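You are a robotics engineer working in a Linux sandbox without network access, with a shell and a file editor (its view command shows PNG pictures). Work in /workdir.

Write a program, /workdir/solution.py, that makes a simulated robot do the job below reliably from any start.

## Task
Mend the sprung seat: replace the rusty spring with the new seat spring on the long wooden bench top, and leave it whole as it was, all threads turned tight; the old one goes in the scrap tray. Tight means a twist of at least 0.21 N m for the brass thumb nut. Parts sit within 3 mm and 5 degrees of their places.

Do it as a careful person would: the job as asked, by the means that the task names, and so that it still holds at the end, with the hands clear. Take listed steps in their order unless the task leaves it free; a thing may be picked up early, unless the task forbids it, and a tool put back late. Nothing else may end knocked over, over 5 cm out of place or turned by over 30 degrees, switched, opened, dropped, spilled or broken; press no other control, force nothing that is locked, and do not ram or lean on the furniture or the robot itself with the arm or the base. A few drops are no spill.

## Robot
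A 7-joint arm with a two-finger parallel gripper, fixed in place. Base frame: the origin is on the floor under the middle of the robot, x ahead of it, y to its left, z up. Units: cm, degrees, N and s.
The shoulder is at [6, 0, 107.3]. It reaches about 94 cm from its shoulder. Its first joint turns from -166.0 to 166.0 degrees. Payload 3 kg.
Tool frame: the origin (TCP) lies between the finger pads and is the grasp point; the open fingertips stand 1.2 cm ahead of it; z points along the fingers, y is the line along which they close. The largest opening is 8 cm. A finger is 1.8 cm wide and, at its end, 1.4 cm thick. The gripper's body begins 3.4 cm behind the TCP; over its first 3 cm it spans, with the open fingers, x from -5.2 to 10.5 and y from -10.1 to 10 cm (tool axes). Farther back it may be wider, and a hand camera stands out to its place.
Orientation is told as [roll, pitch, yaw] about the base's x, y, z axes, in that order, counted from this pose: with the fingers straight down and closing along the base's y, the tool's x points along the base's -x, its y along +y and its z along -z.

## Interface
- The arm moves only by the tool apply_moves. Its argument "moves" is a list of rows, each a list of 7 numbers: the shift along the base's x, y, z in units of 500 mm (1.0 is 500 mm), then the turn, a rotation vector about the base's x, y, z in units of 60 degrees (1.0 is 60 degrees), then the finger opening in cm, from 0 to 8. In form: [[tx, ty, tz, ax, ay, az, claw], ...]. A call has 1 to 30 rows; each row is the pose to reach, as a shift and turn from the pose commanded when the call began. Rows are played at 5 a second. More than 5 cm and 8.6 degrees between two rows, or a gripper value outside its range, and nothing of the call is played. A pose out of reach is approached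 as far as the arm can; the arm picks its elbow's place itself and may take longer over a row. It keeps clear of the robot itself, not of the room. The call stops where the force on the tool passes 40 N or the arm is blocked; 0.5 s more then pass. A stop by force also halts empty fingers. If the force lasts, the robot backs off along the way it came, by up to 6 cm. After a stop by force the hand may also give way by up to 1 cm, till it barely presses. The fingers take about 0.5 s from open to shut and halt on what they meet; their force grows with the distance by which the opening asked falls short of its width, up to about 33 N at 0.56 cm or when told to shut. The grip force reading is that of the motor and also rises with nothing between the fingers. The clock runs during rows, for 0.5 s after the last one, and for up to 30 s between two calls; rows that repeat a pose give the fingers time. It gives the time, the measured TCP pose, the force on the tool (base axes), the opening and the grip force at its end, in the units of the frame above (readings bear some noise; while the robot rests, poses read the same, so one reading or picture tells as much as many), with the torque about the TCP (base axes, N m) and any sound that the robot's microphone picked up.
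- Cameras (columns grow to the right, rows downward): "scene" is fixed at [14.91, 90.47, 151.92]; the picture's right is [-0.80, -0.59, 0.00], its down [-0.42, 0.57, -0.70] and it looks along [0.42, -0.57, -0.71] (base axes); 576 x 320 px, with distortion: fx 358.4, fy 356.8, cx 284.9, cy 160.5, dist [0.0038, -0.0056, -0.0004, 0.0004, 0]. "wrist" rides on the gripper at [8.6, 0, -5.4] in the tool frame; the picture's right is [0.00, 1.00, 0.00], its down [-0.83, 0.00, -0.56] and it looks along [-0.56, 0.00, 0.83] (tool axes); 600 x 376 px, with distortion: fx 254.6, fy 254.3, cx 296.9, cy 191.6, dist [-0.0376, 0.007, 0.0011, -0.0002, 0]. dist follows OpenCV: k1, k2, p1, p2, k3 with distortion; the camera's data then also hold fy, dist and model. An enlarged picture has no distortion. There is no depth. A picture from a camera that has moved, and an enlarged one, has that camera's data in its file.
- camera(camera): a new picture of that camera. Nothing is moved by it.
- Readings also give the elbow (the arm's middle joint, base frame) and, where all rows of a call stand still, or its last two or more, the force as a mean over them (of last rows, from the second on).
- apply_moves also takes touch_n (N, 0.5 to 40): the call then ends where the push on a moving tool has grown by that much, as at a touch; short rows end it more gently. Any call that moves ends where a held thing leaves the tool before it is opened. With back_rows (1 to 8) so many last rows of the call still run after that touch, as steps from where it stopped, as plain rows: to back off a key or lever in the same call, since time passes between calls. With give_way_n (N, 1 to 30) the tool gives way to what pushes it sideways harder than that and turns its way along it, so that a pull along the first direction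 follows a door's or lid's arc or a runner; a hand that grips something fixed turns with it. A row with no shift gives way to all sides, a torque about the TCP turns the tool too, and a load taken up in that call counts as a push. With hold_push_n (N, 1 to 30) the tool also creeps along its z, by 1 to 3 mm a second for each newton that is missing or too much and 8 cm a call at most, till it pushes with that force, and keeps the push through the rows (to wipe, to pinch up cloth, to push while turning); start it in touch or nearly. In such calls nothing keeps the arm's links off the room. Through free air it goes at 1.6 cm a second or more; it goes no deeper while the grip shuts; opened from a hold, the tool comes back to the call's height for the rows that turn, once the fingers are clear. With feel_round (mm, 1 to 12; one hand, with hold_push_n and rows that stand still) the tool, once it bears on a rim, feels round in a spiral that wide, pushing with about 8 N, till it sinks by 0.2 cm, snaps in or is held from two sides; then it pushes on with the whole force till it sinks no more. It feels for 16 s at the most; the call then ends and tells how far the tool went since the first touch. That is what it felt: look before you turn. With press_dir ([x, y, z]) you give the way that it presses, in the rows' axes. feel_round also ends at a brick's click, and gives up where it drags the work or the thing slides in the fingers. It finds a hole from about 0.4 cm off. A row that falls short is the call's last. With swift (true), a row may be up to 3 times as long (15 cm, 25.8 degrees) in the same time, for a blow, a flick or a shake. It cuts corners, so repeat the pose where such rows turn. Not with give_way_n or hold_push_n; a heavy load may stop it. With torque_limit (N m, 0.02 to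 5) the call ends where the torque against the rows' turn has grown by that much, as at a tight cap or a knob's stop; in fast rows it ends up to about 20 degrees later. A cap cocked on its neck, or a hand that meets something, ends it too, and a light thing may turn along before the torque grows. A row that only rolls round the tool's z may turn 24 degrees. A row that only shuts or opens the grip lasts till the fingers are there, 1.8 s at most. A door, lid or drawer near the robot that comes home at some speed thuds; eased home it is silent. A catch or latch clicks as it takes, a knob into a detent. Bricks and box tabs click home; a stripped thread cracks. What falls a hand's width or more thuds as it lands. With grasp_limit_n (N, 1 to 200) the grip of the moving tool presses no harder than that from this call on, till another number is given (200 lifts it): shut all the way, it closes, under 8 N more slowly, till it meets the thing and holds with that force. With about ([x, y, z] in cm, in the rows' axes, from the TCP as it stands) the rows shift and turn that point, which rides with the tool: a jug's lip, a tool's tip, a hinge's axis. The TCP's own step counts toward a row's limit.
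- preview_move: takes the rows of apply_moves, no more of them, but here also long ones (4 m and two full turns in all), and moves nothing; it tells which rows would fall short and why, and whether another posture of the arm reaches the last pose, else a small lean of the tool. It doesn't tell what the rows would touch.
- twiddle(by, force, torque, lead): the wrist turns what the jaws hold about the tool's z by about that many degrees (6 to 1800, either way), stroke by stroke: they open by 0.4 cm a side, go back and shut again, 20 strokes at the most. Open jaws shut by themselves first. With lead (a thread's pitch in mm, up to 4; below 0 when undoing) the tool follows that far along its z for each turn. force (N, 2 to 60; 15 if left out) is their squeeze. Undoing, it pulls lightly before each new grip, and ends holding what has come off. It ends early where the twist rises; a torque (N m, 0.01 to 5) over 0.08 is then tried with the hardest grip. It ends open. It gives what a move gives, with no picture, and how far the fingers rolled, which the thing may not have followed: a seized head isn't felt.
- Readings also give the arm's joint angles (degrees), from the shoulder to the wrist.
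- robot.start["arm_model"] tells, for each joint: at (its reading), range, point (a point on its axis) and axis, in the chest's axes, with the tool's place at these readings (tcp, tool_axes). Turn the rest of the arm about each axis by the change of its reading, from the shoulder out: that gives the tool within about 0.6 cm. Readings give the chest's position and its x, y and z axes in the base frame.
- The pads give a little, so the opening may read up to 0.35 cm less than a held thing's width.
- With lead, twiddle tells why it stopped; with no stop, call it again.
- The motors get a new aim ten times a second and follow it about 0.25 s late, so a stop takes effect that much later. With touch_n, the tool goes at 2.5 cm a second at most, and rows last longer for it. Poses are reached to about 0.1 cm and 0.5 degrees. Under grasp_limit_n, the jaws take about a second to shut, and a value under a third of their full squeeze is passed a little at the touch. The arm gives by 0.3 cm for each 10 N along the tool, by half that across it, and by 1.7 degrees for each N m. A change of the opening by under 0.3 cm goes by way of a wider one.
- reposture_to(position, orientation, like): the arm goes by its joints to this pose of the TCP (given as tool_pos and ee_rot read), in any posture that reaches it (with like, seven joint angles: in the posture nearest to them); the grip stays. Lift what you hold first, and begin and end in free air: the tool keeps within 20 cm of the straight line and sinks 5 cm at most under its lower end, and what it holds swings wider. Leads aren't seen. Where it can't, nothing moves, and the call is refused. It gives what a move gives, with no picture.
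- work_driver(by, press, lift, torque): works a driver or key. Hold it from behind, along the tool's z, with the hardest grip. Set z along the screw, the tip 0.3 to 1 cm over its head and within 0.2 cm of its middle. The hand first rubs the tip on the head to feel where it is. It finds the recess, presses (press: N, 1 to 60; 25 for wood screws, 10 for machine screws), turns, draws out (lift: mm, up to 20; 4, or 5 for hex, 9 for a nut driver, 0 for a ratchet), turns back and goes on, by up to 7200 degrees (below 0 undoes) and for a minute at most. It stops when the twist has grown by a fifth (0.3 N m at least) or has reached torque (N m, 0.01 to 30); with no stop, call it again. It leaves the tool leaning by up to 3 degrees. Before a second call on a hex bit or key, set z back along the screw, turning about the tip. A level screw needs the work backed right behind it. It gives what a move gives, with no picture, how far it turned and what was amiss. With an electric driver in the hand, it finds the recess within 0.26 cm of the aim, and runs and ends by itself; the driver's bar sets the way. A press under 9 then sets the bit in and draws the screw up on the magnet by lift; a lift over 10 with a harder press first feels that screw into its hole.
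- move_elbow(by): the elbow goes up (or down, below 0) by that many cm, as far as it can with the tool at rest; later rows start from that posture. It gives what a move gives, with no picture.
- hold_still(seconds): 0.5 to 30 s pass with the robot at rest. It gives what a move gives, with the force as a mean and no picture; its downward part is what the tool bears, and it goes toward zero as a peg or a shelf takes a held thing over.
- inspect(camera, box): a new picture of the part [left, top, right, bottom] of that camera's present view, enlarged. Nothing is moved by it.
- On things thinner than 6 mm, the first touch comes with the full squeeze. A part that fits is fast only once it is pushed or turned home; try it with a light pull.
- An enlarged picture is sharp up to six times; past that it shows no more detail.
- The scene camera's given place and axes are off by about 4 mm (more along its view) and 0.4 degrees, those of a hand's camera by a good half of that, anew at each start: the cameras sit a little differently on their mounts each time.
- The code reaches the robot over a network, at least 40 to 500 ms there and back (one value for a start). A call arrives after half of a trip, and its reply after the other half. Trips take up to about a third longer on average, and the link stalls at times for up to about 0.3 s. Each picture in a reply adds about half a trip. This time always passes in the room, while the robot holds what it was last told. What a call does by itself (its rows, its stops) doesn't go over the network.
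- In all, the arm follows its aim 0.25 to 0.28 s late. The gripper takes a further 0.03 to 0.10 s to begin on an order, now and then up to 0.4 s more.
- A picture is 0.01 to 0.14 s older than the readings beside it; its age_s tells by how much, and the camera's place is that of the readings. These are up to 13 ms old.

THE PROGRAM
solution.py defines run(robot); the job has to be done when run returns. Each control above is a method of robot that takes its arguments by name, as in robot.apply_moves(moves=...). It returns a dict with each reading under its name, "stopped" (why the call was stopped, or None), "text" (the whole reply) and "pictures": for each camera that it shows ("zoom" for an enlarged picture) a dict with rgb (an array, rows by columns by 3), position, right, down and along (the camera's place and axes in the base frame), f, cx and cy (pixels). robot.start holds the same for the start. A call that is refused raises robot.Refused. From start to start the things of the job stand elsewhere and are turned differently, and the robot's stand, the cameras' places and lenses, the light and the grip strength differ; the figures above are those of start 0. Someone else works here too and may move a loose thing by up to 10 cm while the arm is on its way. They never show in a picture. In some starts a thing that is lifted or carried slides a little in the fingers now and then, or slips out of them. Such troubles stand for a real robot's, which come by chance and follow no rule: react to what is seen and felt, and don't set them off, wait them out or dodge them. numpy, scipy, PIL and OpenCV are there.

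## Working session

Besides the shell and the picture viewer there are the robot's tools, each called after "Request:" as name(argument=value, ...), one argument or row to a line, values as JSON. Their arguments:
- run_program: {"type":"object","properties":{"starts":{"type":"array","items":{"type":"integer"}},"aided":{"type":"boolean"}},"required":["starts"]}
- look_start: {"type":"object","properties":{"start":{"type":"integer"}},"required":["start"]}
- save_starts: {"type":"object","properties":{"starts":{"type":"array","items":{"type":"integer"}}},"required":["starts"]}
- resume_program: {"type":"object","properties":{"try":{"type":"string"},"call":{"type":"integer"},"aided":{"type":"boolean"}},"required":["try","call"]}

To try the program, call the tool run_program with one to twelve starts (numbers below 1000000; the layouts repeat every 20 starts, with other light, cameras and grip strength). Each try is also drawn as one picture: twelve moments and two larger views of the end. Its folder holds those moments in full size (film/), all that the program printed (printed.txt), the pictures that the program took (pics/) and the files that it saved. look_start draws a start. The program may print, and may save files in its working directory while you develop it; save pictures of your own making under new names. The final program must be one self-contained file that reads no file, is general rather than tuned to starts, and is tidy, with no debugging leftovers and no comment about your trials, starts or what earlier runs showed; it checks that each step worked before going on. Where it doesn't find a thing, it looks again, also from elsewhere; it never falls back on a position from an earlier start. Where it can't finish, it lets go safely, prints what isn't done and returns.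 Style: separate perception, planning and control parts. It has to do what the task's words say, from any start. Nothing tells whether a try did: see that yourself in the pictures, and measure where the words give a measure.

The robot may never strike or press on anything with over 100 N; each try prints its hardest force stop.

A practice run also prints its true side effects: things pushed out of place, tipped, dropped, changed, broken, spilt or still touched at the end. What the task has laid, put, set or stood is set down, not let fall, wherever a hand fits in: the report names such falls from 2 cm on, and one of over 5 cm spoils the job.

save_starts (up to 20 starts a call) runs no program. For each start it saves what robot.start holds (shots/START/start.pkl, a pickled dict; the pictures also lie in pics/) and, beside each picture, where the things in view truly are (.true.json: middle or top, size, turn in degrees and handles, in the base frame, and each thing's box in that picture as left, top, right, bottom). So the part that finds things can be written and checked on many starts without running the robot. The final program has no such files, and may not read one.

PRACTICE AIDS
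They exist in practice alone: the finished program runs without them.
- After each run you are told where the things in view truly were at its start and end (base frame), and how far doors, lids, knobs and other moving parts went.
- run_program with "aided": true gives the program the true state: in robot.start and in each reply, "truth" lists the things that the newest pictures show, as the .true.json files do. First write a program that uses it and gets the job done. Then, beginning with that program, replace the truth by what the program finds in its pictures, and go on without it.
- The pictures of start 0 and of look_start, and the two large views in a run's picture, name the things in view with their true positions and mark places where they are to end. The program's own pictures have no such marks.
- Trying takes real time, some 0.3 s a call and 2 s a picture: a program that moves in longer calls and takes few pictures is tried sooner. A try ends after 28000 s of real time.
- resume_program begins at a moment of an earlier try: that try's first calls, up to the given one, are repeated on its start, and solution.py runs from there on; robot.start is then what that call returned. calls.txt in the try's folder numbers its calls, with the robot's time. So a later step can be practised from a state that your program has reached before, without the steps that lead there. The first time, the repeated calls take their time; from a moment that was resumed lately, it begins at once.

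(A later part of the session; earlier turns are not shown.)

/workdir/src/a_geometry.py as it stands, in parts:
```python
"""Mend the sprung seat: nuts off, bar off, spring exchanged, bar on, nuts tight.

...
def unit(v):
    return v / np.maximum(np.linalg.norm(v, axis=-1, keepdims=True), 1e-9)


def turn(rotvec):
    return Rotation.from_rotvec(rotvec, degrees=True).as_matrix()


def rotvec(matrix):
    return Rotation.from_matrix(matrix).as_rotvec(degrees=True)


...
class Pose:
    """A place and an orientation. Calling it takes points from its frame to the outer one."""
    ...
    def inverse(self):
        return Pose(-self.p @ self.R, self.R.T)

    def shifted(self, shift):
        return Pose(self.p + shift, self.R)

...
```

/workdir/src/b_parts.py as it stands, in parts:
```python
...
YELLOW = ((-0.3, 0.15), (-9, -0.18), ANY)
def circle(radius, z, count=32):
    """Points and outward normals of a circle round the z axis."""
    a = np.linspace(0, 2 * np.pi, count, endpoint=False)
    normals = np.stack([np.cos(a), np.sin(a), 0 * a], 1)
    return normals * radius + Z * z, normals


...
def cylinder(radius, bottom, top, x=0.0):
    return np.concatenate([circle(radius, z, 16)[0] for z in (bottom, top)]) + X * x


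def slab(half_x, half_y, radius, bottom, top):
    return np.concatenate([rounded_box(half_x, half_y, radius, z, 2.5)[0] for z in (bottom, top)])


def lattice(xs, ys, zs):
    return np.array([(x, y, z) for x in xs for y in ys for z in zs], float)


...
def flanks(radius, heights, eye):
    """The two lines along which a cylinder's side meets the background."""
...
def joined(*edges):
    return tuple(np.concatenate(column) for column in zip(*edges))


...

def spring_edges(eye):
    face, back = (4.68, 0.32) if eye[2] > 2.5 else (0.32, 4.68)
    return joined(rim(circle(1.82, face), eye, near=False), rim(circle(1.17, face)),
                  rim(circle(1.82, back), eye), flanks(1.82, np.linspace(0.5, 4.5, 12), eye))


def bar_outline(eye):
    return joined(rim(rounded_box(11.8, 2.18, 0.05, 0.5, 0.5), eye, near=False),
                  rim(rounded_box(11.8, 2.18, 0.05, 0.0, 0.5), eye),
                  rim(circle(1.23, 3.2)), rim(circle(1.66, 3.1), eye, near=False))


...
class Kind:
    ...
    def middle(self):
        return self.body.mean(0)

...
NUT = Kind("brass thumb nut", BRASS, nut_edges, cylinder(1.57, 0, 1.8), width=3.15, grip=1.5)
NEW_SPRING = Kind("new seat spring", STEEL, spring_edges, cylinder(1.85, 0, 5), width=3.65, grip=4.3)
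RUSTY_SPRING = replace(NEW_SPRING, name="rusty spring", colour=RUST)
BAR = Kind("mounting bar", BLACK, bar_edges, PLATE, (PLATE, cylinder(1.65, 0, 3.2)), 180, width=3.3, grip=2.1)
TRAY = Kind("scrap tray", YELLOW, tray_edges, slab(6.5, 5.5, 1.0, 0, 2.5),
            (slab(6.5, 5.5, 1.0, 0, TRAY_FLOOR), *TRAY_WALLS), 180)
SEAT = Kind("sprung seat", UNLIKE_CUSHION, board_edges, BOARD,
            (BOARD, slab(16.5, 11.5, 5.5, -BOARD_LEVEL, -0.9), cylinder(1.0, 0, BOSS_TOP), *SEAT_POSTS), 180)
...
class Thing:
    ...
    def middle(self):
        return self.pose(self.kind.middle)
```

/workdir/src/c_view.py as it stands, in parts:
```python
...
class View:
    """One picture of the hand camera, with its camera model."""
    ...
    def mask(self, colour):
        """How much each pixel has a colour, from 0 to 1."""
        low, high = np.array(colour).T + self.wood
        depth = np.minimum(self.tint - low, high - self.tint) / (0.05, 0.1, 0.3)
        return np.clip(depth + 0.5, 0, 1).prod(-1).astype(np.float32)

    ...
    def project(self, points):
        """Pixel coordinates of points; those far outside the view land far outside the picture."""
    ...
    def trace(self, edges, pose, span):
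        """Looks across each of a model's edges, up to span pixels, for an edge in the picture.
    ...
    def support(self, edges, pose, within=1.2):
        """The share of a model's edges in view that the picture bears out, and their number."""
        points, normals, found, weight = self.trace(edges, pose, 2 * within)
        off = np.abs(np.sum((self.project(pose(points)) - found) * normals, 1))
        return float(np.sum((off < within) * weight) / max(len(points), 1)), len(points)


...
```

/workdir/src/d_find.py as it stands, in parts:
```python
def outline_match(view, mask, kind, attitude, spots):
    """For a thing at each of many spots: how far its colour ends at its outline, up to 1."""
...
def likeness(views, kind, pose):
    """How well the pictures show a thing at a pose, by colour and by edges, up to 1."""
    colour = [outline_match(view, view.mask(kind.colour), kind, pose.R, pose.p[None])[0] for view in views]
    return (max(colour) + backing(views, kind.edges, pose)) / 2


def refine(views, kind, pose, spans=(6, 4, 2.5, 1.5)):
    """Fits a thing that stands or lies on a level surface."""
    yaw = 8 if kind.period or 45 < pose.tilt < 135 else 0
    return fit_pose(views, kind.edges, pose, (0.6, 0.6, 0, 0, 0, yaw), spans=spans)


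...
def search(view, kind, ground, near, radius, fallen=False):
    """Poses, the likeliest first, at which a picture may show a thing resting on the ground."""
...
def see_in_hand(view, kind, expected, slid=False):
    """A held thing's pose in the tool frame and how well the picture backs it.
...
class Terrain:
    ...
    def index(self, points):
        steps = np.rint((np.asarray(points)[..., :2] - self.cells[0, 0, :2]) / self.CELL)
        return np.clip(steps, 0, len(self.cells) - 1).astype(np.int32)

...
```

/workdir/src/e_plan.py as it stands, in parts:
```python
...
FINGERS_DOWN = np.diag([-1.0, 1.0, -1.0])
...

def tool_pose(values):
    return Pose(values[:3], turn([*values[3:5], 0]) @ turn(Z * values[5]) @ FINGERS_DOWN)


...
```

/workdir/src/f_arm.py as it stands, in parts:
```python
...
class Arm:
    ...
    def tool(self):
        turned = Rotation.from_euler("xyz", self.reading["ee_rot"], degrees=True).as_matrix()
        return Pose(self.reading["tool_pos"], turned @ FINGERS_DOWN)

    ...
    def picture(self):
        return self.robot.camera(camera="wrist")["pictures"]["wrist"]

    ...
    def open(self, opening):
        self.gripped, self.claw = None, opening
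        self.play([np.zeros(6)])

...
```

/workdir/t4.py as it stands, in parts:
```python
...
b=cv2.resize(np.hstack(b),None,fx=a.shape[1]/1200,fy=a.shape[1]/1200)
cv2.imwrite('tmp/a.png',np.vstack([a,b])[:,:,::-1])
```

```bash
cd /workdir; wc -l src/*; cat > lg.sh <<'E'
#!/bin/bash
sed -E "s/the force on the tool changed.*/touch/; s/the torque grew.*/torque/; s/'//g; s/brass thumb //; s/  +/ /g; s/\[ /[/g; s/ False at/ at/; s/confirm/cf/" $1/printed.txt | sed -n "${2:-1},${3:-400}p" | cut -c1-210
E
chmod +x lg.sh; ./lg.sh runs/016_start2 1 125
```

```text
  111 src/a_geometry.py
  181 src/b_parts.py
  155 src/c_view.py
  190 src/d_find.py
  164 src/e_plan.py
  112 src/f_arm.py
  160 src/g_look.py
  319 src/h_job.py
 1392 total
 0.0 == find the parts
 38.5 v10 cf new seat spring True 0.79 at[64.3 36.35 76.38] tilt0/0 err[0. 0.05 -0.12]
 44.9 v11 cf scrap tray True 0.66 at[69.81 -20.31 74.28] tilt0/None err[0.11 -0.01 -0.12] dyaw-0.3
 44.9 survey seat [63.17 11.1 79.48] -92.5
 44.9 == take the first nut off
 143.6 v14 take nut held [-0. -0.01 1.53] op 3.08 stance [-0. 0. 0.] free [0.02 -0.01 0. ] [0.18 0.87 -0. ] 0.95 at[63.53 19.58 86.63] tilt0/0 err[-0.07 -0.02 -0.07]
 147.4 v15 grip [0.05 0. -0.02] [-0.1 -0.19 0. ] 0.95 at[63.58 19.54 88.24] tilt0/0 err[-0.02 0.04 -0.06]
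 152.1 v16 grip [-0.03 0.01 -0.02] [-0.17 -1.57 -0. ] 0.89 at[47.25 23.09 78.14] tilt0/0 err[0.05 -0.01 -0.16]
 157.3 move {touch_n: 6.0} [47.18, 23.18, 75.42] [0.0, 0.1, -9.8] F [0.5, 0.3, 0.5] T -0.01 op 3.08 row 20: touch
 158.7 move {touch_n: 6.0} [47.17, 23.17, 75.42] [-0.1, 0.1, -9.8] F [0.1, -0.1, 0.7] T -0.02 op 3.08 row 3: touch
 158.7 v17 grip [0.05 0.01 -0.06] [-0.03 -1.26 -0. ] 0.92 at[47.17 23.16 74.79] tilt0/0 err[-0.03 -0.04 -0.11]
 158.7 lowered 0.01 off [0. 0.06 0.01]
 162.0 v18 cf nut True 0.72 at[47.18 23.16 74.78] tilt0/0 err[-0.02 -0.04 -0.12]
 162.0 == take the second nut off
 261.0 v21 take nut held [-0.04 -0.01 1.44] op 3.15 stance [0. 0. -0.] free [0.1 -0.01 -0.06] [0.19 0.53 -0. ] 0.92 at[62.78 2.63 86.63] tilt0/0 err[-0.02 0.03 -0.07]
 264.8 v22 grip [-0.01 0.02 -0.01] [-0.27 -0.58 0. ] 0.85 at[62.72 2.7 88.35] tilt0/0 err[0.02 -0. -0.15]
 269.1 v23 grip [0. 0. -0.03] [-0.31 -0.8 0. ] 0.95 at[59.18 -10.8 78.36] tilt0/0 err[-0.02 -0. -0.14]
 274.5 move {touch_n: 6.0} [59.23, -10.96, 75.32] [0.5, 0.2, 79.3] F [-0.7, -0.1, 0.8] T -0.01 op 3.15 row 21: touch
 276.0 move {touch_n: 6.0} [59.21, -10.93, 75.32] [0.5, 0.2, 79.8] F [-0.9, 0.8, 0.5] T -0.07 op 3.15 row 4: touch
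 276.0 v24 grip [-0.02 -0. -0.02] [-0.32 -0.96 -0. ] 0.95 at[59.22 -10.89 74.78] tilt0/0 err[0.02 0.01 -0.12]
 276.0 lowered -0.0 off [0.05 0. -0. ]
 279.3 v25 cf nut True 0.65 at[59.22 -10.93 74.78] tilt0/0 err[0.02 -0.03 -0.12]
 279.3 == lift the bar off
 282.7 v26 cf mounting bar True 0.70 at[63.21 11.12 86.08] tilt0/0 err[0.01 0.02 -0.12] dyaw0.5
 284.6 v27 cf mounting bar True 0.71 at[63.17 11.1 86.08] tilt0/0 err[-0.03 0. -0.12] dyaw0.5
 289.6 v28 take mounting bar held [0.02 -0. 2. ] op 3.3 stance [0. 0. -2.] free [-0.01 -0. 0.01] [-0.06 0.06 -0.04] 0.78 at[63.16 11.02 86.08] tilt0/0 err[-0.04 0.02 -0.12] dyaw0.5
 292.3 v29 grip [0.01 -0. -0.01] [-0.01 0.05 -0.01] 0.87 at[63.07 11.01 88.9 ] tilt0/0 err[-0.03 0.01 -0.1 ] dyaw0.5
 299.4 v30 grip [0.02 -0. -0.01] [-0.02 -0.03 -0.03] 0.77 at[43.22 -1.01 76.09] tilt0/0 err[0.02 -0.01 -0.11] dyaw0.5
 301.7 move {touch_n: 6.0} [43.16, -0.94, 75.89] [0.0, 0.0, -2.2] F [0.1, -0.5, -5.3] T -0.01 op 3.3 row 6: touch
 303.1 move {touch_n: 6.0} [43.16, -0.96, 75.88] [0.0, 0.0, -2.2] F [-0.2, 0.6, -4.4] T 0.03 op 3.3 row 3: touch
 303.1 v31 grip [0.02 -0. -0.03] [-0.03 -0.01 -0.03] 0.89 at[43.14 -0.96 75.48] tilt0/0 err[0.04 0.04 -0.12] dyaw-0.4
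 303.1 lowered -0.0 off [-0.03 -0.06 -0. ]
 306.3 v32 cf mounting bar True 0.90 at[43.12 -0.99 75.48] tilt0/0 err[0.02 0.01 -0.12] dyaw-0.4
 306.3 == put the rusty spring in the scrap tray
 309.5 v33 cf scrap tray False 0.54 
 314.3 v35 cf scrap tray True 0.58 at[69.8 -20.26 74.28] tilt0/None err[0.1 0.04 -0.12] dyaw-0.3
 317.7 v36 cf rusty spring True 0.81 at[63.15 11.11 81.98] tilt0/0 err[-0.05 0.01 -0.12]
 319.5 v37 cf rusty spring True 0.77 at[63.14 11.07 81.98] tilt0/0 err[-0.06 -0.03 -0.12]
 324.5 v38 take rusty spring held [-0.01 0.02 4.33] op 3.7 stance [-0. 0. 0.] free [0.13 -0.01 -0.03] [0.37 2.14 -0.01] 0.6 at[63.16 11.07 81.98] tilt0/0 err[-0.04 -0.03 -0.12]
 326.8 v39 grip [-0.03 -0. 0.03] [0.11 0.2 -0. ] 0.59 at[63.11 11.05 83.91] tilt0/0 err[0.01 -0.05 -0.09]
 335.0 v40 grip [-0.03 -0.01 0.03] [0.09 0.18 -0. ] 0.66 at[69.86 -20.15 77.45] tilt0/0 err[-0.04 -0.05 -0.15]
 337.6 move {touch_n: 6.0} [69.85, -20.19, 78.59] [-0.4, 0.0, -2.7] F [-1.1, -0.4, -0.4] T -0.01 op 3.7 row 7: touch
 339.1 move {touch_n: 6.0} [69.8, -20.26, 78.58] [-0.4, 0.0, -2.7] F [-0.7, 0.1, 0.6] T 0.01 op 3.7 row 3: touch
 339.1 v41 grip [-0.01 -0.01 0.04] [0.11 0.42 -0. ] 0.65 at[69.8 -20.27 76.75] tilt0/0 err[0. 0.03 -0.15]
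 339.1 lowered -0.03 off [0.01 -0.02 -0.03]
 342.4 v42 cf rusty spring True 0.75 at[69.75 -20.28 76.78] tilt0/0 err[-0.05 0.02 -0.12]
 344.3 v43 cf scrap tray True 0.62 at[69.85 -20.27 74.28] tilt0/None err[0.15 0.03 -0.12] dyaw-0.2
 345.9 v44 cf rusty spring True 0.69 at[69.77 -20.29 76.78] tilt0/0 err[-0.03 0.01 -0.12]
 345.9 == fit the new spring
 352.5 v46 cf new seat spring True 0.83 at[64.36 36.35 76.38] tilt0/0 err[0.06 0.05 -0.12]
 355.0 v47 cf new seat spring True 0.80 at[64.29 36.3 76.38] tilt0/0 err[-0.01 -0. -0.12]
 359.9 v48 take new seat spring held [-0.26 0.04 4.42] op 3.64 stance [0. 0. -0.] free [-0.05 -0.01 -0.01] [0.03 -0.66 0. ] 0.64 at[64.51 36.39 76.38] tilt0/0 err[0.21 -0.01 -0.12]
 361.8 v49 grip [-0.36 0.07 0.19] [-0.3 -0.53 -0.01] 0.63 at[64.87 36.39 76.9 ] tilt0/0 err[0.57 0.09 -0.4 ]
 369.4 v50 grip [-0.03 -0.03 -0.03] [0.2 -0.57 0.01] 0.64 at[63.44 11.08 84.01] tilt0/0 err[0.54 0.08 -0.29]
 375.7 move {touch_n: 6.0} [62.61, 11.07, 84.81] [-0.3, 1.2, -2.8] F [0.0, 0.4, 1.3] T 0.02 op 3.64 row 8: touch
 377.2 move {touch_n: 6.0} [62.62, 11.07, 84.81] [-0.3, 1.2, -2.8] F [-0.5, -0.5, 0.8] T 0.02 op 3.64 row 3: touch
 377.2 v51 grip [-0.02 0.01 -0.02] [-0.26 -0.3 -0.01] 0.68 at[63.16 11.13 82.68] tilt0/1 err[0.56 0.03 -0.32]
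 377.2 lowered 0.71 off [-0.02 0.03 0.71]
 383.7 move {hold_push_n: 5, feel_round: 3, press_dir: [0, 0, -1]} [63.04, 11.14, 83.89] [-0.2, 0.3, -2.6] F [1.5, -0.5, -0.6] T -0.02 op 3.64 row 10: it sank and bears again, or is held from two sides;
 383.7 v52 grip [0. 0.01 -0.03] [-0.14 -0.25 -0. ] 0.71 at[63.61 11.21 81.77] tilt1/0 err[0.61 0.11 -0.33]
 388.4 v53 cf new seat spring True 0.83 at[63.05 11.11 81.98] tilt0/0 err[-0.05 0.01 -0.12]
 388.4 == put the bar back
 393.2 v55 cf mounting bar True 0.89 at[43.13 -0.96 75.48] tilt0/0 err[0.03 0.04 -0.12] dyaw-0.4
 395.1 v56 cf mounting bar True 0.90 at[43.15 -0.97 75.48] tilt0/0 err[0.05 0.03 -0.12] dyaw-0.4
 400.1 v57 take mounting bar held [0.1 -0. 2.11] op 3.28 stance [-0. -0. -2.] free [-0. -0.01 0. ] [-0.08 0.09 -0.09] 0.91 at[43.1 -0.97 75.48] tilt0/0 err[0. 0.03 -0.12] dyaw-0.3
 402.0 v58 grip [0. -0. -0.01] [0.06 -0.07 0.02] 0.75 at[43.03 -0.94 76.26] tilt0/0 err[-0.07 -0.04 -0.14] dyaw-0.4
 408.8 v59 grip [0. 0. -0.] [0.11 0.03 0.05] 0.9 at[63.29 11.11 89. ] tilt0/0 err[-0.01 0.01 -0.1 ] dyaw-0.4
 416.8 move {touch_n: 6.0} [63.13, 11.12, 86.6] [0.0, -0.1, -2.5] F [0.5, -0.1, -1.9] T -0.06 op 3.28 row 16: touch
 418.2 move {touch_n: 6.0} [63.13, 11.1, 86.59] [0.0, -0.1, -2.5] F [0.6, 0.1, -3.0] T -0.01 op 3.28 row 3: touch
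 418.2 v60 grip [-0. -0. -0.01] [0.11 -0.03 0.12] 0.8 at[63.03 11.1 86.08] tilt0/0 err[-0.07 -0. -0.12] dyaw0.6
 418.2 lowered -0.0 off [-0.14 0. -0. ]
 423.2 v61 cf mounting bar True 0.62 at[63.06 11.1 86.08] tilt0/0 err[-0.04 -0. -0.12] dyaw0.5
 423.2 == screw the first nut on
 429.3 v64 cf nut True 0.70 at[47.16 23.19 74.78] tilt0/0 err[-0.04 -0.01 -0.12]
 431.9 v65 cf nut True 0.69 at[47.18 23.17 74.78] tilt0/0 err[-0.02 -0.03 -0.12]
 436.8 v66 take nut held [0.06 0. 1.58] op 3.09 stance [-0. -0. -15.] free [-0.05 -0.01 0.05] [0.28 0.33 -0. ] 0.9 at[47.17 23.18 74.78] tilt0/0 err[0.07 -0.02 -0.12]
 439.8 v67 grip [0.06 0.01 -0.1 ] [-0.21 -0.97 -0. ] 0.89 at[47.02 23.13 78.24] tilt1/0 err[-0.08 0.03 -0.06]
 444.5 v68 grip [0.06 -0. 0. ] [-0.09 1.4 0. ] 0.94 at[63.29 19.53 88.24] tilt1/0 err[-0.01 0.03 -0.06]
 449.5 move {touch_n: 6.0} [63.71, 19.55, 87.64] [-1.0, 0.7, -5.7] F [0.0, -0.1, -0.6] T 0.03 op 3.09 row 8: touch
 451.1 move {touch_n: 6.0} [63.77, 19.57, 87.31] [-0.5, 0.6, -5.7] F [1.6, 1.5, -1.5] T -0.01 op 3.06 row 4: touch
 452.4 move {touch_n: 6.0} [63.77, 19.57, 87.31] [-0.4, 0.8, -5.2] F [0.5, -0.6, 0.5] T 0.01 op 3.06 row 3: touch
 453.8 move {touch_n: 6.0} [63.78, 19.57, 87.3] [-0.4, 1.0, -5.2] F [0.0, 0.3, -0.6] T 0.02 op 3.06 row 3: touch
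 453.8 v69 grip [0.17 -0.02 0.02] [0.26 0.57 0. ] 0.95 at[63.47 19.58 86.71] tilt1/0 err[-0.13 -0.02 0.01]
 453.8 lowered 0.08 off [-0.08 -0.02 0.08]
 458.9 v70 cf nut True 0.76 at[63.56 19.61 86.63] tilt0/0 err[-0.04 0.01 -0.07]
 545.5 move {torque_limit: 0.15} [63.58, 19.62, 86.42] [0.0, -0.1, -12.9] F [-0.1, 0.4, 0.0] T -0.06 op 3.09 row 23: torque
 553.9 == screw the second nut on
 561.5 v76 cf nut True 0.74 at[59.24 -10.98 74.78] tilt0/0 err[0.04 -0.08 -0.12]
 565.1 v77 cf nut True 0.67 at[59.24 -10.91 74.78] tilt0/0 err[0.04 -0.01 -0.12]
 570.1 v78 take nut held [0.3 -0. 1.58] op 3.14 stance [10. -11. 45.] free [0.11 -0. -0.09] [0.06 -0.43 -0.02] 0.88 at[59.31 -10.87 74.78] tilt0/0 err[0.11 0.13 -0.12]
 573.4 v79 grip [0.05 -0.01 -0.02] [0.04 0.12 -0.01] 0.89 at[59.29 -10.8 79.25] tilt0/0 err[0.09 0.1 -0.05]
 577.7 v80 grip [-0.03 -0. 0.03] [-0.09 0.19 0.02] 0.88 at[62.96 2.57 88.2 ] tilt0/0 err[0.16 -0.03 -0.1 ]
 582.4 move {touch_n: 6.0} [62.6, 2.59, 88.18] [-0.1, -14.7, 5.3] F [-1.2, 0.5, 1.9] T -0.01 op 3.14 row 6: touch
 583.9 move {touch_n: 6.0} [62.6, 2.59, 88.18] [-0.1, -14.7, 5.3] F [-1.2, 0.2, 0.6] T -0.01 op 3.14 row 3: touch
 583.9 v81 grip [-0.02 0.01 0.02] [-0.17 0.1 0.04] 0.89 at[62.71 2.59 87.48] tilt0/0 err[0.11 -0.01 -0.12]
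 583.9 lowered 0.85 off [-0.08 -0.02 0.85]
 588.4 move {hold_push_n: 5, feel_round: 3, press_dir: [0, 0, -1]} [62.76, 2.64, 87.3] [-0.2, -14.7, 5.3] F [0.5, 0.7, -0.1] T 0.01 op 3.14 row 10: it sank and bears again, or is held from two sides;
 588.4 v82 grip [-0.1 0. 0.07] [-0.3 -0.16 0.08] 0.83 at[62.98 2.65 86.55] tilt0/0 err[0.18 0.05 -0.15]
 593.4 v83 cf nut True 0.80 at[62.75 2.63 86.63] tilt0/0 err[-0.05 0.03 -0.07]
 685.2 move {torque_limit: 0.15} [62.65, 2.63, 86.52] [-0.1, -0.2, -18.6] F [-1.0, -0.5, -0.1] T 0.02 op 3.07 row 23: torque
 694.1 == tighten the first nut
 708.2 move {torque_limit: 0.33} [63.57, 19.59, 86.45] [0.0, 0.1, 30.1] F [0.3, -0.5, -0.3] T 0.03 op 3.14 row 6: torque
 713.8 move {torque_limit: 0.33} [63.59, 19.61, 86.46] [0.0, 0.2, 33.6] F [-0.4, 0.2, -0.3] T -0.11 op 3.06 row 4: torque
 716.6 == tighten the second nut
 732.5 move {torque_limit: 0.33} [62.77, 2.61, 86.54] [0.0, 0.2, -1.9] F [1.4, 0.5, 0.3] T -0.2 op 3.07 row 14: torque
 740.6 move {torque_limit: 0.33} [62.75, 2.6, 86.48] [0.0, 0.4, 10.8] F [-0.6, -0.1, 0.3] T 0.11 op 3.12 row 8: torque
 743.6 == check the work
 745.9 v91 cf scrap tray False 0.52 
 750.7 v93 cf scrap tray False 0.49 
 775.4 v97 cf scrap tray False 0.06 
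 785.7 v99 cf scrap tray False 0.35 
 802.2 v102 cf scrap tray False 0.39 
 821.9 v105 cf scrap tray True 0.63 at[69.82 -20.26 74.28] tilt0/None err[0.12 0.04 -0.12] dyaw-0.3
 823.5 v106 cf rusty spring True 0.75 at[69.8 -20.27 76.78] tilt0/0 err[0. 0.03 -0.12]
The seat is mended.
 828.9 end
```

View /workdir/runs/016_start2/film.png

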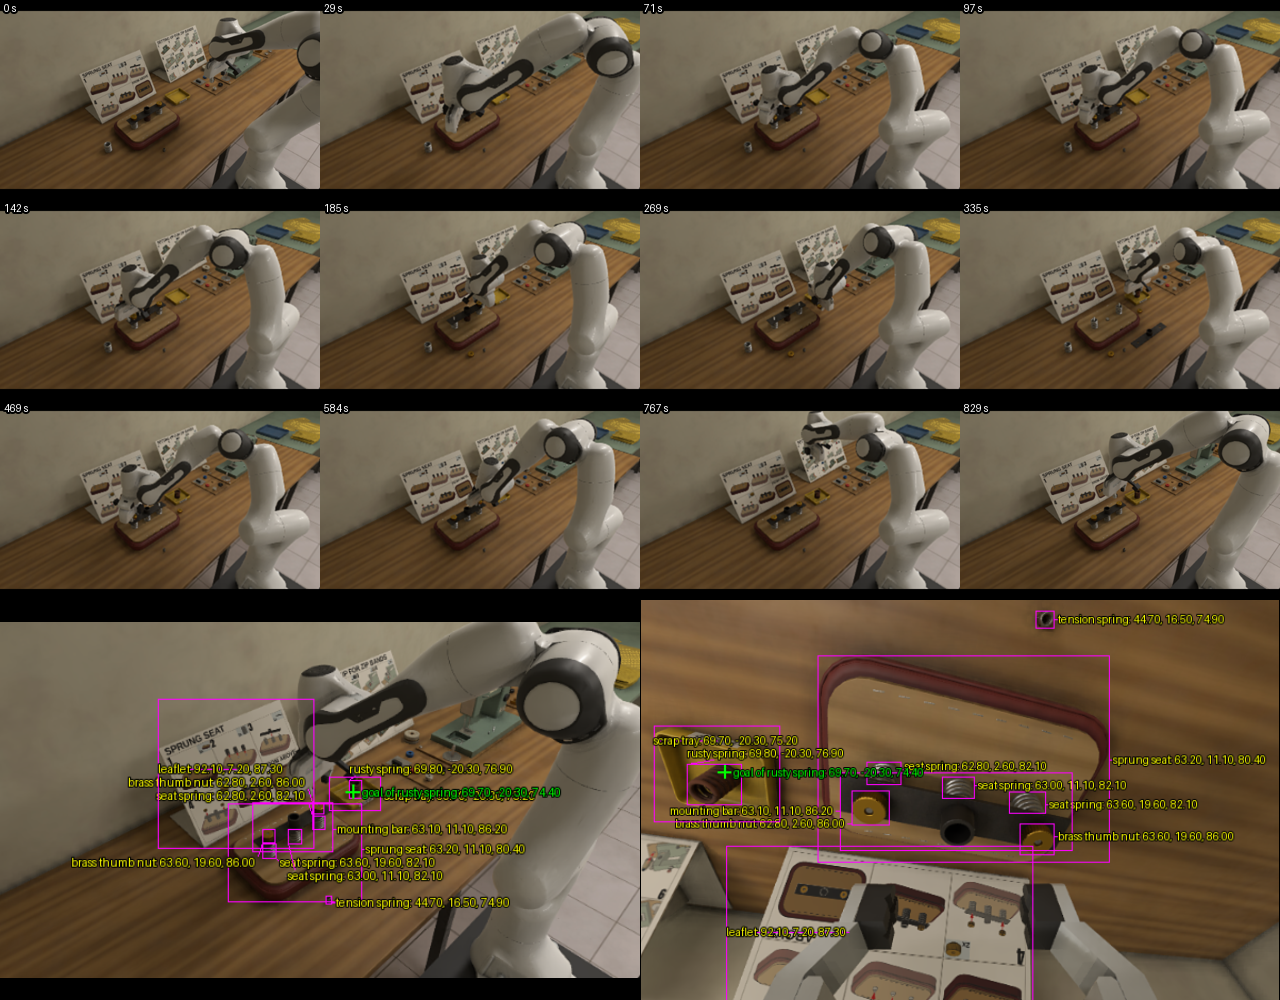

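```bash
cd /workdir; cat > lab.py <<'E'
import pickle,glob,sys,time
def build(files): return ''.join(open(f).read() for f in files)
exec(build(sorted(glob.glob('/workdir/src/*.py'))))
def load(f): return pickle.load(open(f,'rb'))
def toolpose(r): return Pose(r['tool_pos'],Rotation.from_euler('xyz',r['ee_rot'],degrees=True).as_matrix()@FINGERS_DOWN)
KINDS={k.name:k for k in(NUT,NEW_SPRING,RUSTY_SPRING,BAR,TRAY,SEAT)}
def V(run,n):
    f=glob.glob(f'/workdir/runs/{run}/v{n:03d}.pkl')[0]; d=load(f); p=d['pic']; p['rgb']=cv2.imread(f[:-3]+'png')[:,:,::-1].copy(); p['truth']=d['truth']
    v=View(p,Pose(*d['tool']),d['opening'],Pose(*d['mount']),d['wood']); v.things=[Thing(KINDS[k],Pose(p,R)) for k,p,R in d['things']]; v.opening=d['opening']; return v
def truth(v,kind,near=None):
    c=[t for t in v.picture['truth'] or [] if t['name']==kind.name.replace('new ','')]
    if not c: return None
    near=v.tool.p if near is None else near
    t=min(c,key=lambda t:np.linalg.norm(np.array(t.get('centre',t.get('top')))-near))
    m=np.array(t.get('centre',t.get('top'))); dz={'mounting bar':1.6,'sprung seat':.8,'scrap tray':.4 if 'top' in t else 1.2}.get(kind.name,kind.middle[2])
    return Pose(m-Z*dz,turn(Z*t['yaw']))
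def draw(v,edges,pose,S=3,crop=True,pad=15):
    im=cv2.resize(v.picture['rgb'],None,fx=S,fy=S,interpolation=cv2.INTER_CUBIC)
    pts,n,found,w=v.trace(edges,pose,2); uv=v.project(pose(pts))
    for a,b,k in zip(uv,found,w):
        cv2.circle(im,tuple(int(q) for q in np.round((a+.5)*S-.5)),1+S//4,(0,255,255) if k>.5 and np.linalg.norm(a-b)<1.2 else (255,0,255),-1)
    cs,_=cv2.findContours(cv2.resize((1-v.clear).astype(np.uint8),None,fx=S,fy=S,interpolation=0),cv2.RETR_LIST,cv2.CHAIN_APPROX_NONE); cv2.drawContours(im,cs,-1,(255,0,0),1)
    if crop and len(uv):
        lo=np.maximum((uv.min(0)-pad)*S,0).astype(int); hi=((uv.max(0)+pad)*S).astype(int); im=im[lo[1]:hi[1],lo[0]:hi[0]]
    return im
def sheet(ims,cols,f='tmp/a.png',size=None):
    if size: ims=[cv2.resize(i,None,fx=min(size[0]/i.shape[1],size[1]/i.shape[0]),fy=min(size[0]/i.shape[1],size[1]/i.shape[0]),interpolation=cv2.INTER_AREA) for i in ims]
    w=max(i.shape[1] for i in ims); h=max(i.shape[0] for i in ims); M=np.zeros((h*((len(ims)+cols-1)//cols),w*cols,3),np.uint8)
    for k,i in enumerate(ims): M[k//cols*h:k//cols*h+i.shape[0],k%cols*w:k%cols*w+i.shape[1]]=i
    cv2.imwrite(f,M[:,:,::-1])
np.set_printoptions(precision=2,suppress=True,linewidth=170)
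E
./lg.sh runs/016_start5 | grep -i "spring" | grep -v "==" | cut -c1-170; cat > t11.py <<'E'
from lab import *
ims=[]
for r,n,k,dz in (('016_start2',48,NEW_SPRING,-.1),('016_start2',50,NEW_SPRING,-.1),('016_start2',38,RUSTY_SPRING,-.1),('016_start2',47,NEW_SPRING,-.1)):
    v=V(r,n); ims.append(draw(v,k.edges,truth(v,k).shifted(Z*dz),4))
for n in (33,91):
    v=V('016_start2',n); p=truth(v,TRAY).shifted(-Z*.1); ims.append(draw(v,tray_edges,p,3)); print(outline_match(v,v.mask(YELLOW),TRAY,p.R,p.p[None]),v.support(tray_edges,p))
    v.picture['rgb']=np.uint8(v.mask(YELLOW)[...,None]*[255,255,255]); ims.append(draw(v,tray_edges,p,3))
sheet(ims,4,size=(420,560))
E
python t11.py
```

```text
 35.0 v10 cf new seat spring True 0.81 at[65.89 40.93 76.56] tilt0/0 err[0.09 0.03 0.06]
 302.1 v34 cf rusty spring True 0.86 at[60.57 13.07 82.16] tilt0/0 err[-0.03 -0.03 0.06]
 303.7 v35 cf rusty spring True 0.77 at[60.59 13.1 82.16] tilt0/0 err[-0.01 -0. 0.06]
 308.2 v36 take rusty spring held [-0.03 -0.01 4.33] op 3.58 stance [-0. 0. 0.] free [0.23 -0.01 -0.28] [-0.9 -0.28 -0.01] 0.6 at[60.6 13.06 82.16] tilt0/0 err[0. -0.04 0
 324.5 v40 cf rusty spring True 0.81 at[65.03 -20.29 76.96] tilt0/0 err[0.03 0.01 0.06]
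 327.6 v42 cf rusty spring True 0.74 at[65.05 -20.3 76.96] tilt0/0 err[0.05 -0. 0.06]
 333.8 v44 cf new seat spring True 0.83 at[65.83 40.9 76.56] tilt0/0 err[0.03 0. 0.06]
 335.9 v45 cf new seat spring True 0.78 at[65.78 40.88 76.56] tilt0/0 err[-0.02 -0.02 0.06]
 340.5 v46 take new seat spring held [-0.04 0.02 4.33] op 3.69 stance [-0. 0. -0.] free [0.14 -0.04 -0.11] [-0.14 0.15 0. ] 0.66 at[65.87 40.8 76.56] tilt0/0 err[0.07 0. 
 359.4 v50 cf new seat spring True 0.80 at[60.72 13.07 82.16] tilt0/0 err[0.02 -0.03 0.06]
 705.0 v88 cf rusty spring True 0.72 at[65.07 -20.27 76.96] tilt0/0 err[0.07 0.03 0.06]
[0.44] (0.7620835304260254, 81)
[0.44] (0.6971744894981384, 81)
```

View /workdir/tmp/a.png

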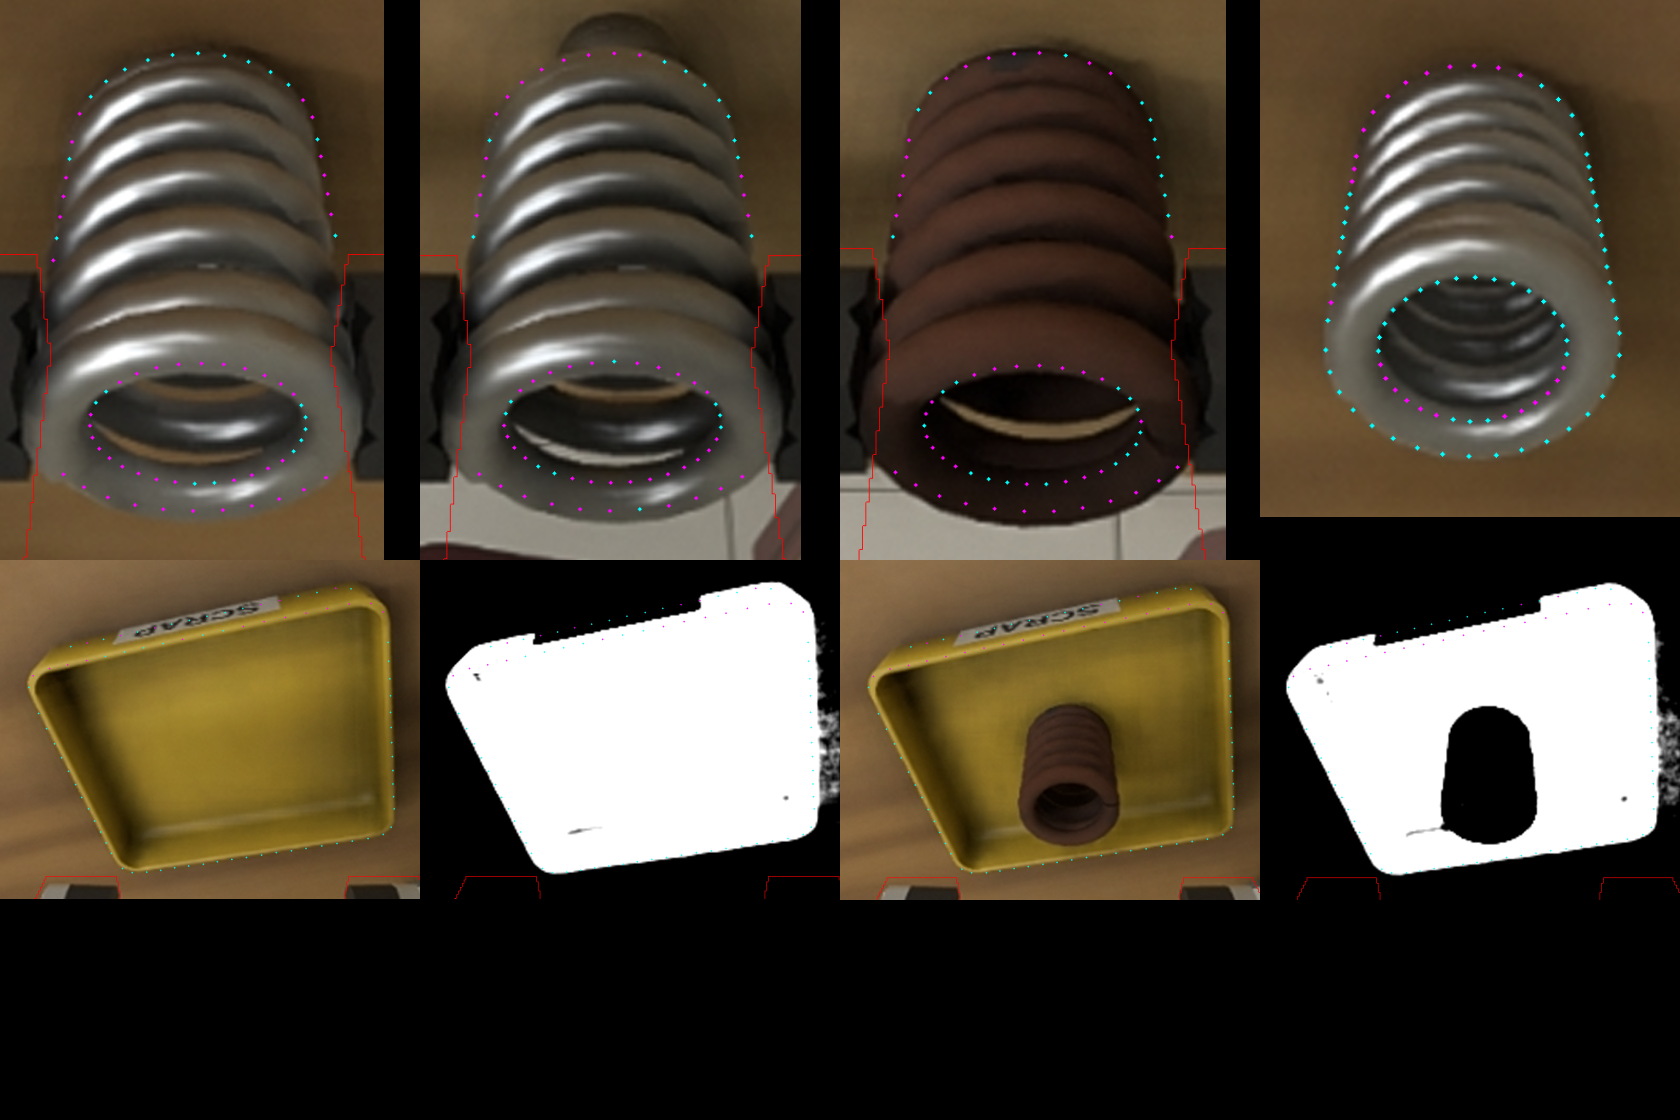

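```bash
cd /workdir; cat > ed.py <<'E'
def sub(f,a,b):
    f='/workdir/src/'+f if '/' not in f else f
    s=open(f).read(); assert s.count(a)==1,(f,a,s.count(a)); open(f,'w').write(s.replace(a,b))
def between(f,a,b,new):
    f='/workdir/src/'+f if '/' not in f else f
    s=open(f).read(); i=s.index(a); j=s.index(b,i) if b else len(s); open(f,'w').write(s[:i]+new+s[j:])
E
python - <<'E'
from ed import *
between('b_parts.py','def slab(','def lattice','''def slab(half_x, half_y, radius, bottom, top):
    corner = cylinder(radius, bottom, top)
    return corner + np.sign(corner + 1e-6) * (half_x - radius, half_y - radius, 0)


''')
sub('b_parts.py','''    a = np.linspace(0, 2 * np.pi, count, endpoint=False)
    normals = np.stack([np.cos(a), np.sin(a), 0 * a], 1)''','''    a = (np.arange(count) + 0.5) * 2 * np.pi / count
    normals = np.stack([np.cos(a), np.sin(a), 0 * a], 1)''')
sub('b_parts.py','np.sign(corner + 1e-6)','np.sign(corner)')
between('b_parts.py','def spring_edges','def bar_outline','''def wire_ring(z, eye, outer, near):
    """The outer or inner contour of a spring's end ring, on the side near to or far from the eye."""
    points, normals = circle(1.5, z, 48)
    tangents, sight = np.cross(Z, normals), unit(eye - points)
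    outward = unit(np.cross(tangents, sight)) * np.sign(eye[2] - z)
    facing = np.sum(sight * normals, 1)
    keep = (facing > -0.1 if outer else facing > -0.3) if near else facing < 0.1
    return (points + outward * (0.34 if outer else -0.34))[keep], tangents[keep]


def spring_edges(eye):
    face, back = (4.66, 0.34) if eye[2] > 2.5 else (0.34, 4.66)
    return joined(wire_ring(face, eye, outer=True, near=False), wire_ring(face, eye, outer=False, near=True),
                  wire_ring(back, eye, outer=True, near=True), flanks(1.82, np.linspace(0.7, 4.3, 10), eye))


''')
E
cat > t12.py <<'E'
from lab import *
import lab
ims=[]
for r,n,k,dz in (('016_start2',48,NEW_SPRING,-.1),('016_start2',50,NEW_SPRING,-.1),('016_start2',38,RUSTY_SPRING,-.1),('016_start2',47,NEW_SPRING,-.1)):
    v=V(r,n); ims.append(draw(v,k.edges,truth(v,k).shifted(Z*dz),4))
sheet(ims,4,size=(420,560))
for r,ns,k,dz in (('016_start2',range(46,54),NEW_SPRING,-.1),('016_start2',range(36,43),RUSTY_SPRING,-.1),('016_start5',range(44,51),NEW_SPRING,.05),('016_start5',range(34,41),RUSTY_SPRING,.05)):
    for n in ns:
        v=V(r,n); T=truth(v,k).shifted(Z*dz); p=refine([v],k,T.shifted(X*.1)); txt=''
        if v.opening<4:
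            h=v.tool.inverse()@T
            for slid,off in((0,(0,0,0)),(1,(.5,0,-.7))):
                s,b=see_in_hand(v,k,h.shifted(off),slid); txt+=f' {s(k.middle)-h(k.middle)} {rotvec(s.R@h.R.T)[1]:.1f} {b:.2f}'
        print(n,k.name[:3],(p.p-T.p)[:2],f'{likeness([v],k,p):.2f}',txt)
for n in (33,91):
    v=V('016_start2',n); p=refine([v],TRAY,truth(v,TRAY).shifted(-Z*.1)); print(likeness([v],TRAY,p))
for n in (2,3,5,12,45,54,62):
    v=V('016_start2',n); T=truth(v,SEAT).shifted(-Z*.1); g=lambda c:np.full(len(c),73.9); c=search(v,SEAT,g,T.p+[3,4,0],14); print(n,[((p.p-T.p)[:2],round(likeness([v],SEAT,p),2)) for p in c])
E
python t12.py
```

```text
46 new [-0.01  0.  ] 0.80 
47 new [-0.09 -0.01] 0.79 
48 new [-0.09 -0.05] 0.56  [-0.23 -0.01  0.19] -0.3 0.77 [-0.23 -0.01  0.19] -0.3 0.77
49 new [-0.01 -0.03] 0.58  [-0.16  0.01  0.22] 0.0 0.81 [-0.17  0.01  0.22] 0.0 0.80
50 new [-0.03  0.01] 0.59  [-0.07  0.    0.09] 0.4 0.79 [-0.07  0.    0.09] 0.4 0.79
51 new [ 0.02 -0.04] 0.56  [-0.14 -0.03  0.14] 1.1 0.85 [-0.14 -0.03  0.14] 1.1 0.85
52 new [-0.02  0.05] 0.47  [-0.3   0.08  0.21] -0.1 0.80 [-0.31  0.08  0.21] -0.1 0.81
53 new [-0.12 -0.  ] 0.84 
36 rus [-0.07  0.  ] 0.89 
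37 rus [-0.12 -0.02] 0.81 
38 rus [-0.06 -0.03] 0.67  [ 0.04 -0.03  0.03] -1.2 0.93 [ 0.04 -0.03  0.03] -1.2 0.93
39 rus [ 0.06 -0.05] 0.63  [-0.03 -0.04  0.  ] -1.3 0.88 [-0.03 -0.04  0.  ] -1.3 0.88
40 rus [-0.1  -0.06] 0.60  [ 0.02 -0.05  0.06] -1.4 0.93 [ 0.02 -0.05  0.06] -1.4 0.93
41 rus [-0.15  0.02] 0.62  [0.01 0.03 0.04] -1.3 0.96 [0.01 0.03 0.04] -1.3 0.96
42 rus [-0.1   0.03] 0.80 
44 new [ 0.   -0.03] 0.78 
45 new [-0.08 -0.03] 0.76 
46 new [-0.1 -0. ] 0.61  [-0.2   0.02  0.19] -0.5 0.73 [-0.19  0.02  0.19] -0.5 0.75
47 new [-0.11  0.04] 0.57  [-0.12  0.04  0.16] -0.1 0.79 [-0.12  0.04  0.16] -0.1 0.79
48 new [-0.03 -0.01] 0.57  [-0.04 -0.02  0.09] 0.4 0.85 [-0.04 -0.01  0.09] 0.4 0.85
49 new [-0.09 -0.05] 0.54  [-0.05 -0.06  0.11] 0.2 0.88 [-0.05 -0.06  0.11] 0.2 0.88
50 new [-0.02 -0.05] 0.83 
34 rus [-0.04 -0.03] 0.87 
35 rus [-0.04 -0.  ] 0.81 
36 rus [-0.03 -0.01] 0.71  [-0.01 -0.06  0.02] -0.5 0.82 [ 0.01 -0.02  0.02] -1.3 0.81
37 rus [-0.03 -0.05] 0.67  [-0.01 -0.05  0.03] -0.7 0.90 [ 0.01 -0.01  0.03] -1.5 0.85
38 rus [ 0.04 -0.01] 0.57  [-0.06  0.01  0.08] -1.6 0.95 [-0.06  0.01  0.08] -1.6 0.95
39 rus [0.03 0.01] 0.73  [-0.03  0.01  0.01] -1.5 0.94 [-0.03  0.01  0.01] -1.6 0.95
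40 rus [0.03 0.01] 0.79 
0.7966889790916349
0.7905511709868006
2 [(array([ 5.22, -5.16]), np.float64(0.45))]
3 [(array([ 0.32, -0.12]), np.float64(0.46)), (array([-1.53, 15.59]), np.float64(0.15))]
5 [(array([ 3.67, -1.59]), np.float64(0.08))]
12 [(array([ 4.81, -5.18]), np.float64(0.41))]
45 [(array([ 4.81, -5.2 ]), np.float64(0.39))]
54 [(array([ 4.8 , -5.22]), np.float64(0.39))]
62 [(array([ 4.82, -5.15]), np.float64(0.4))]
```

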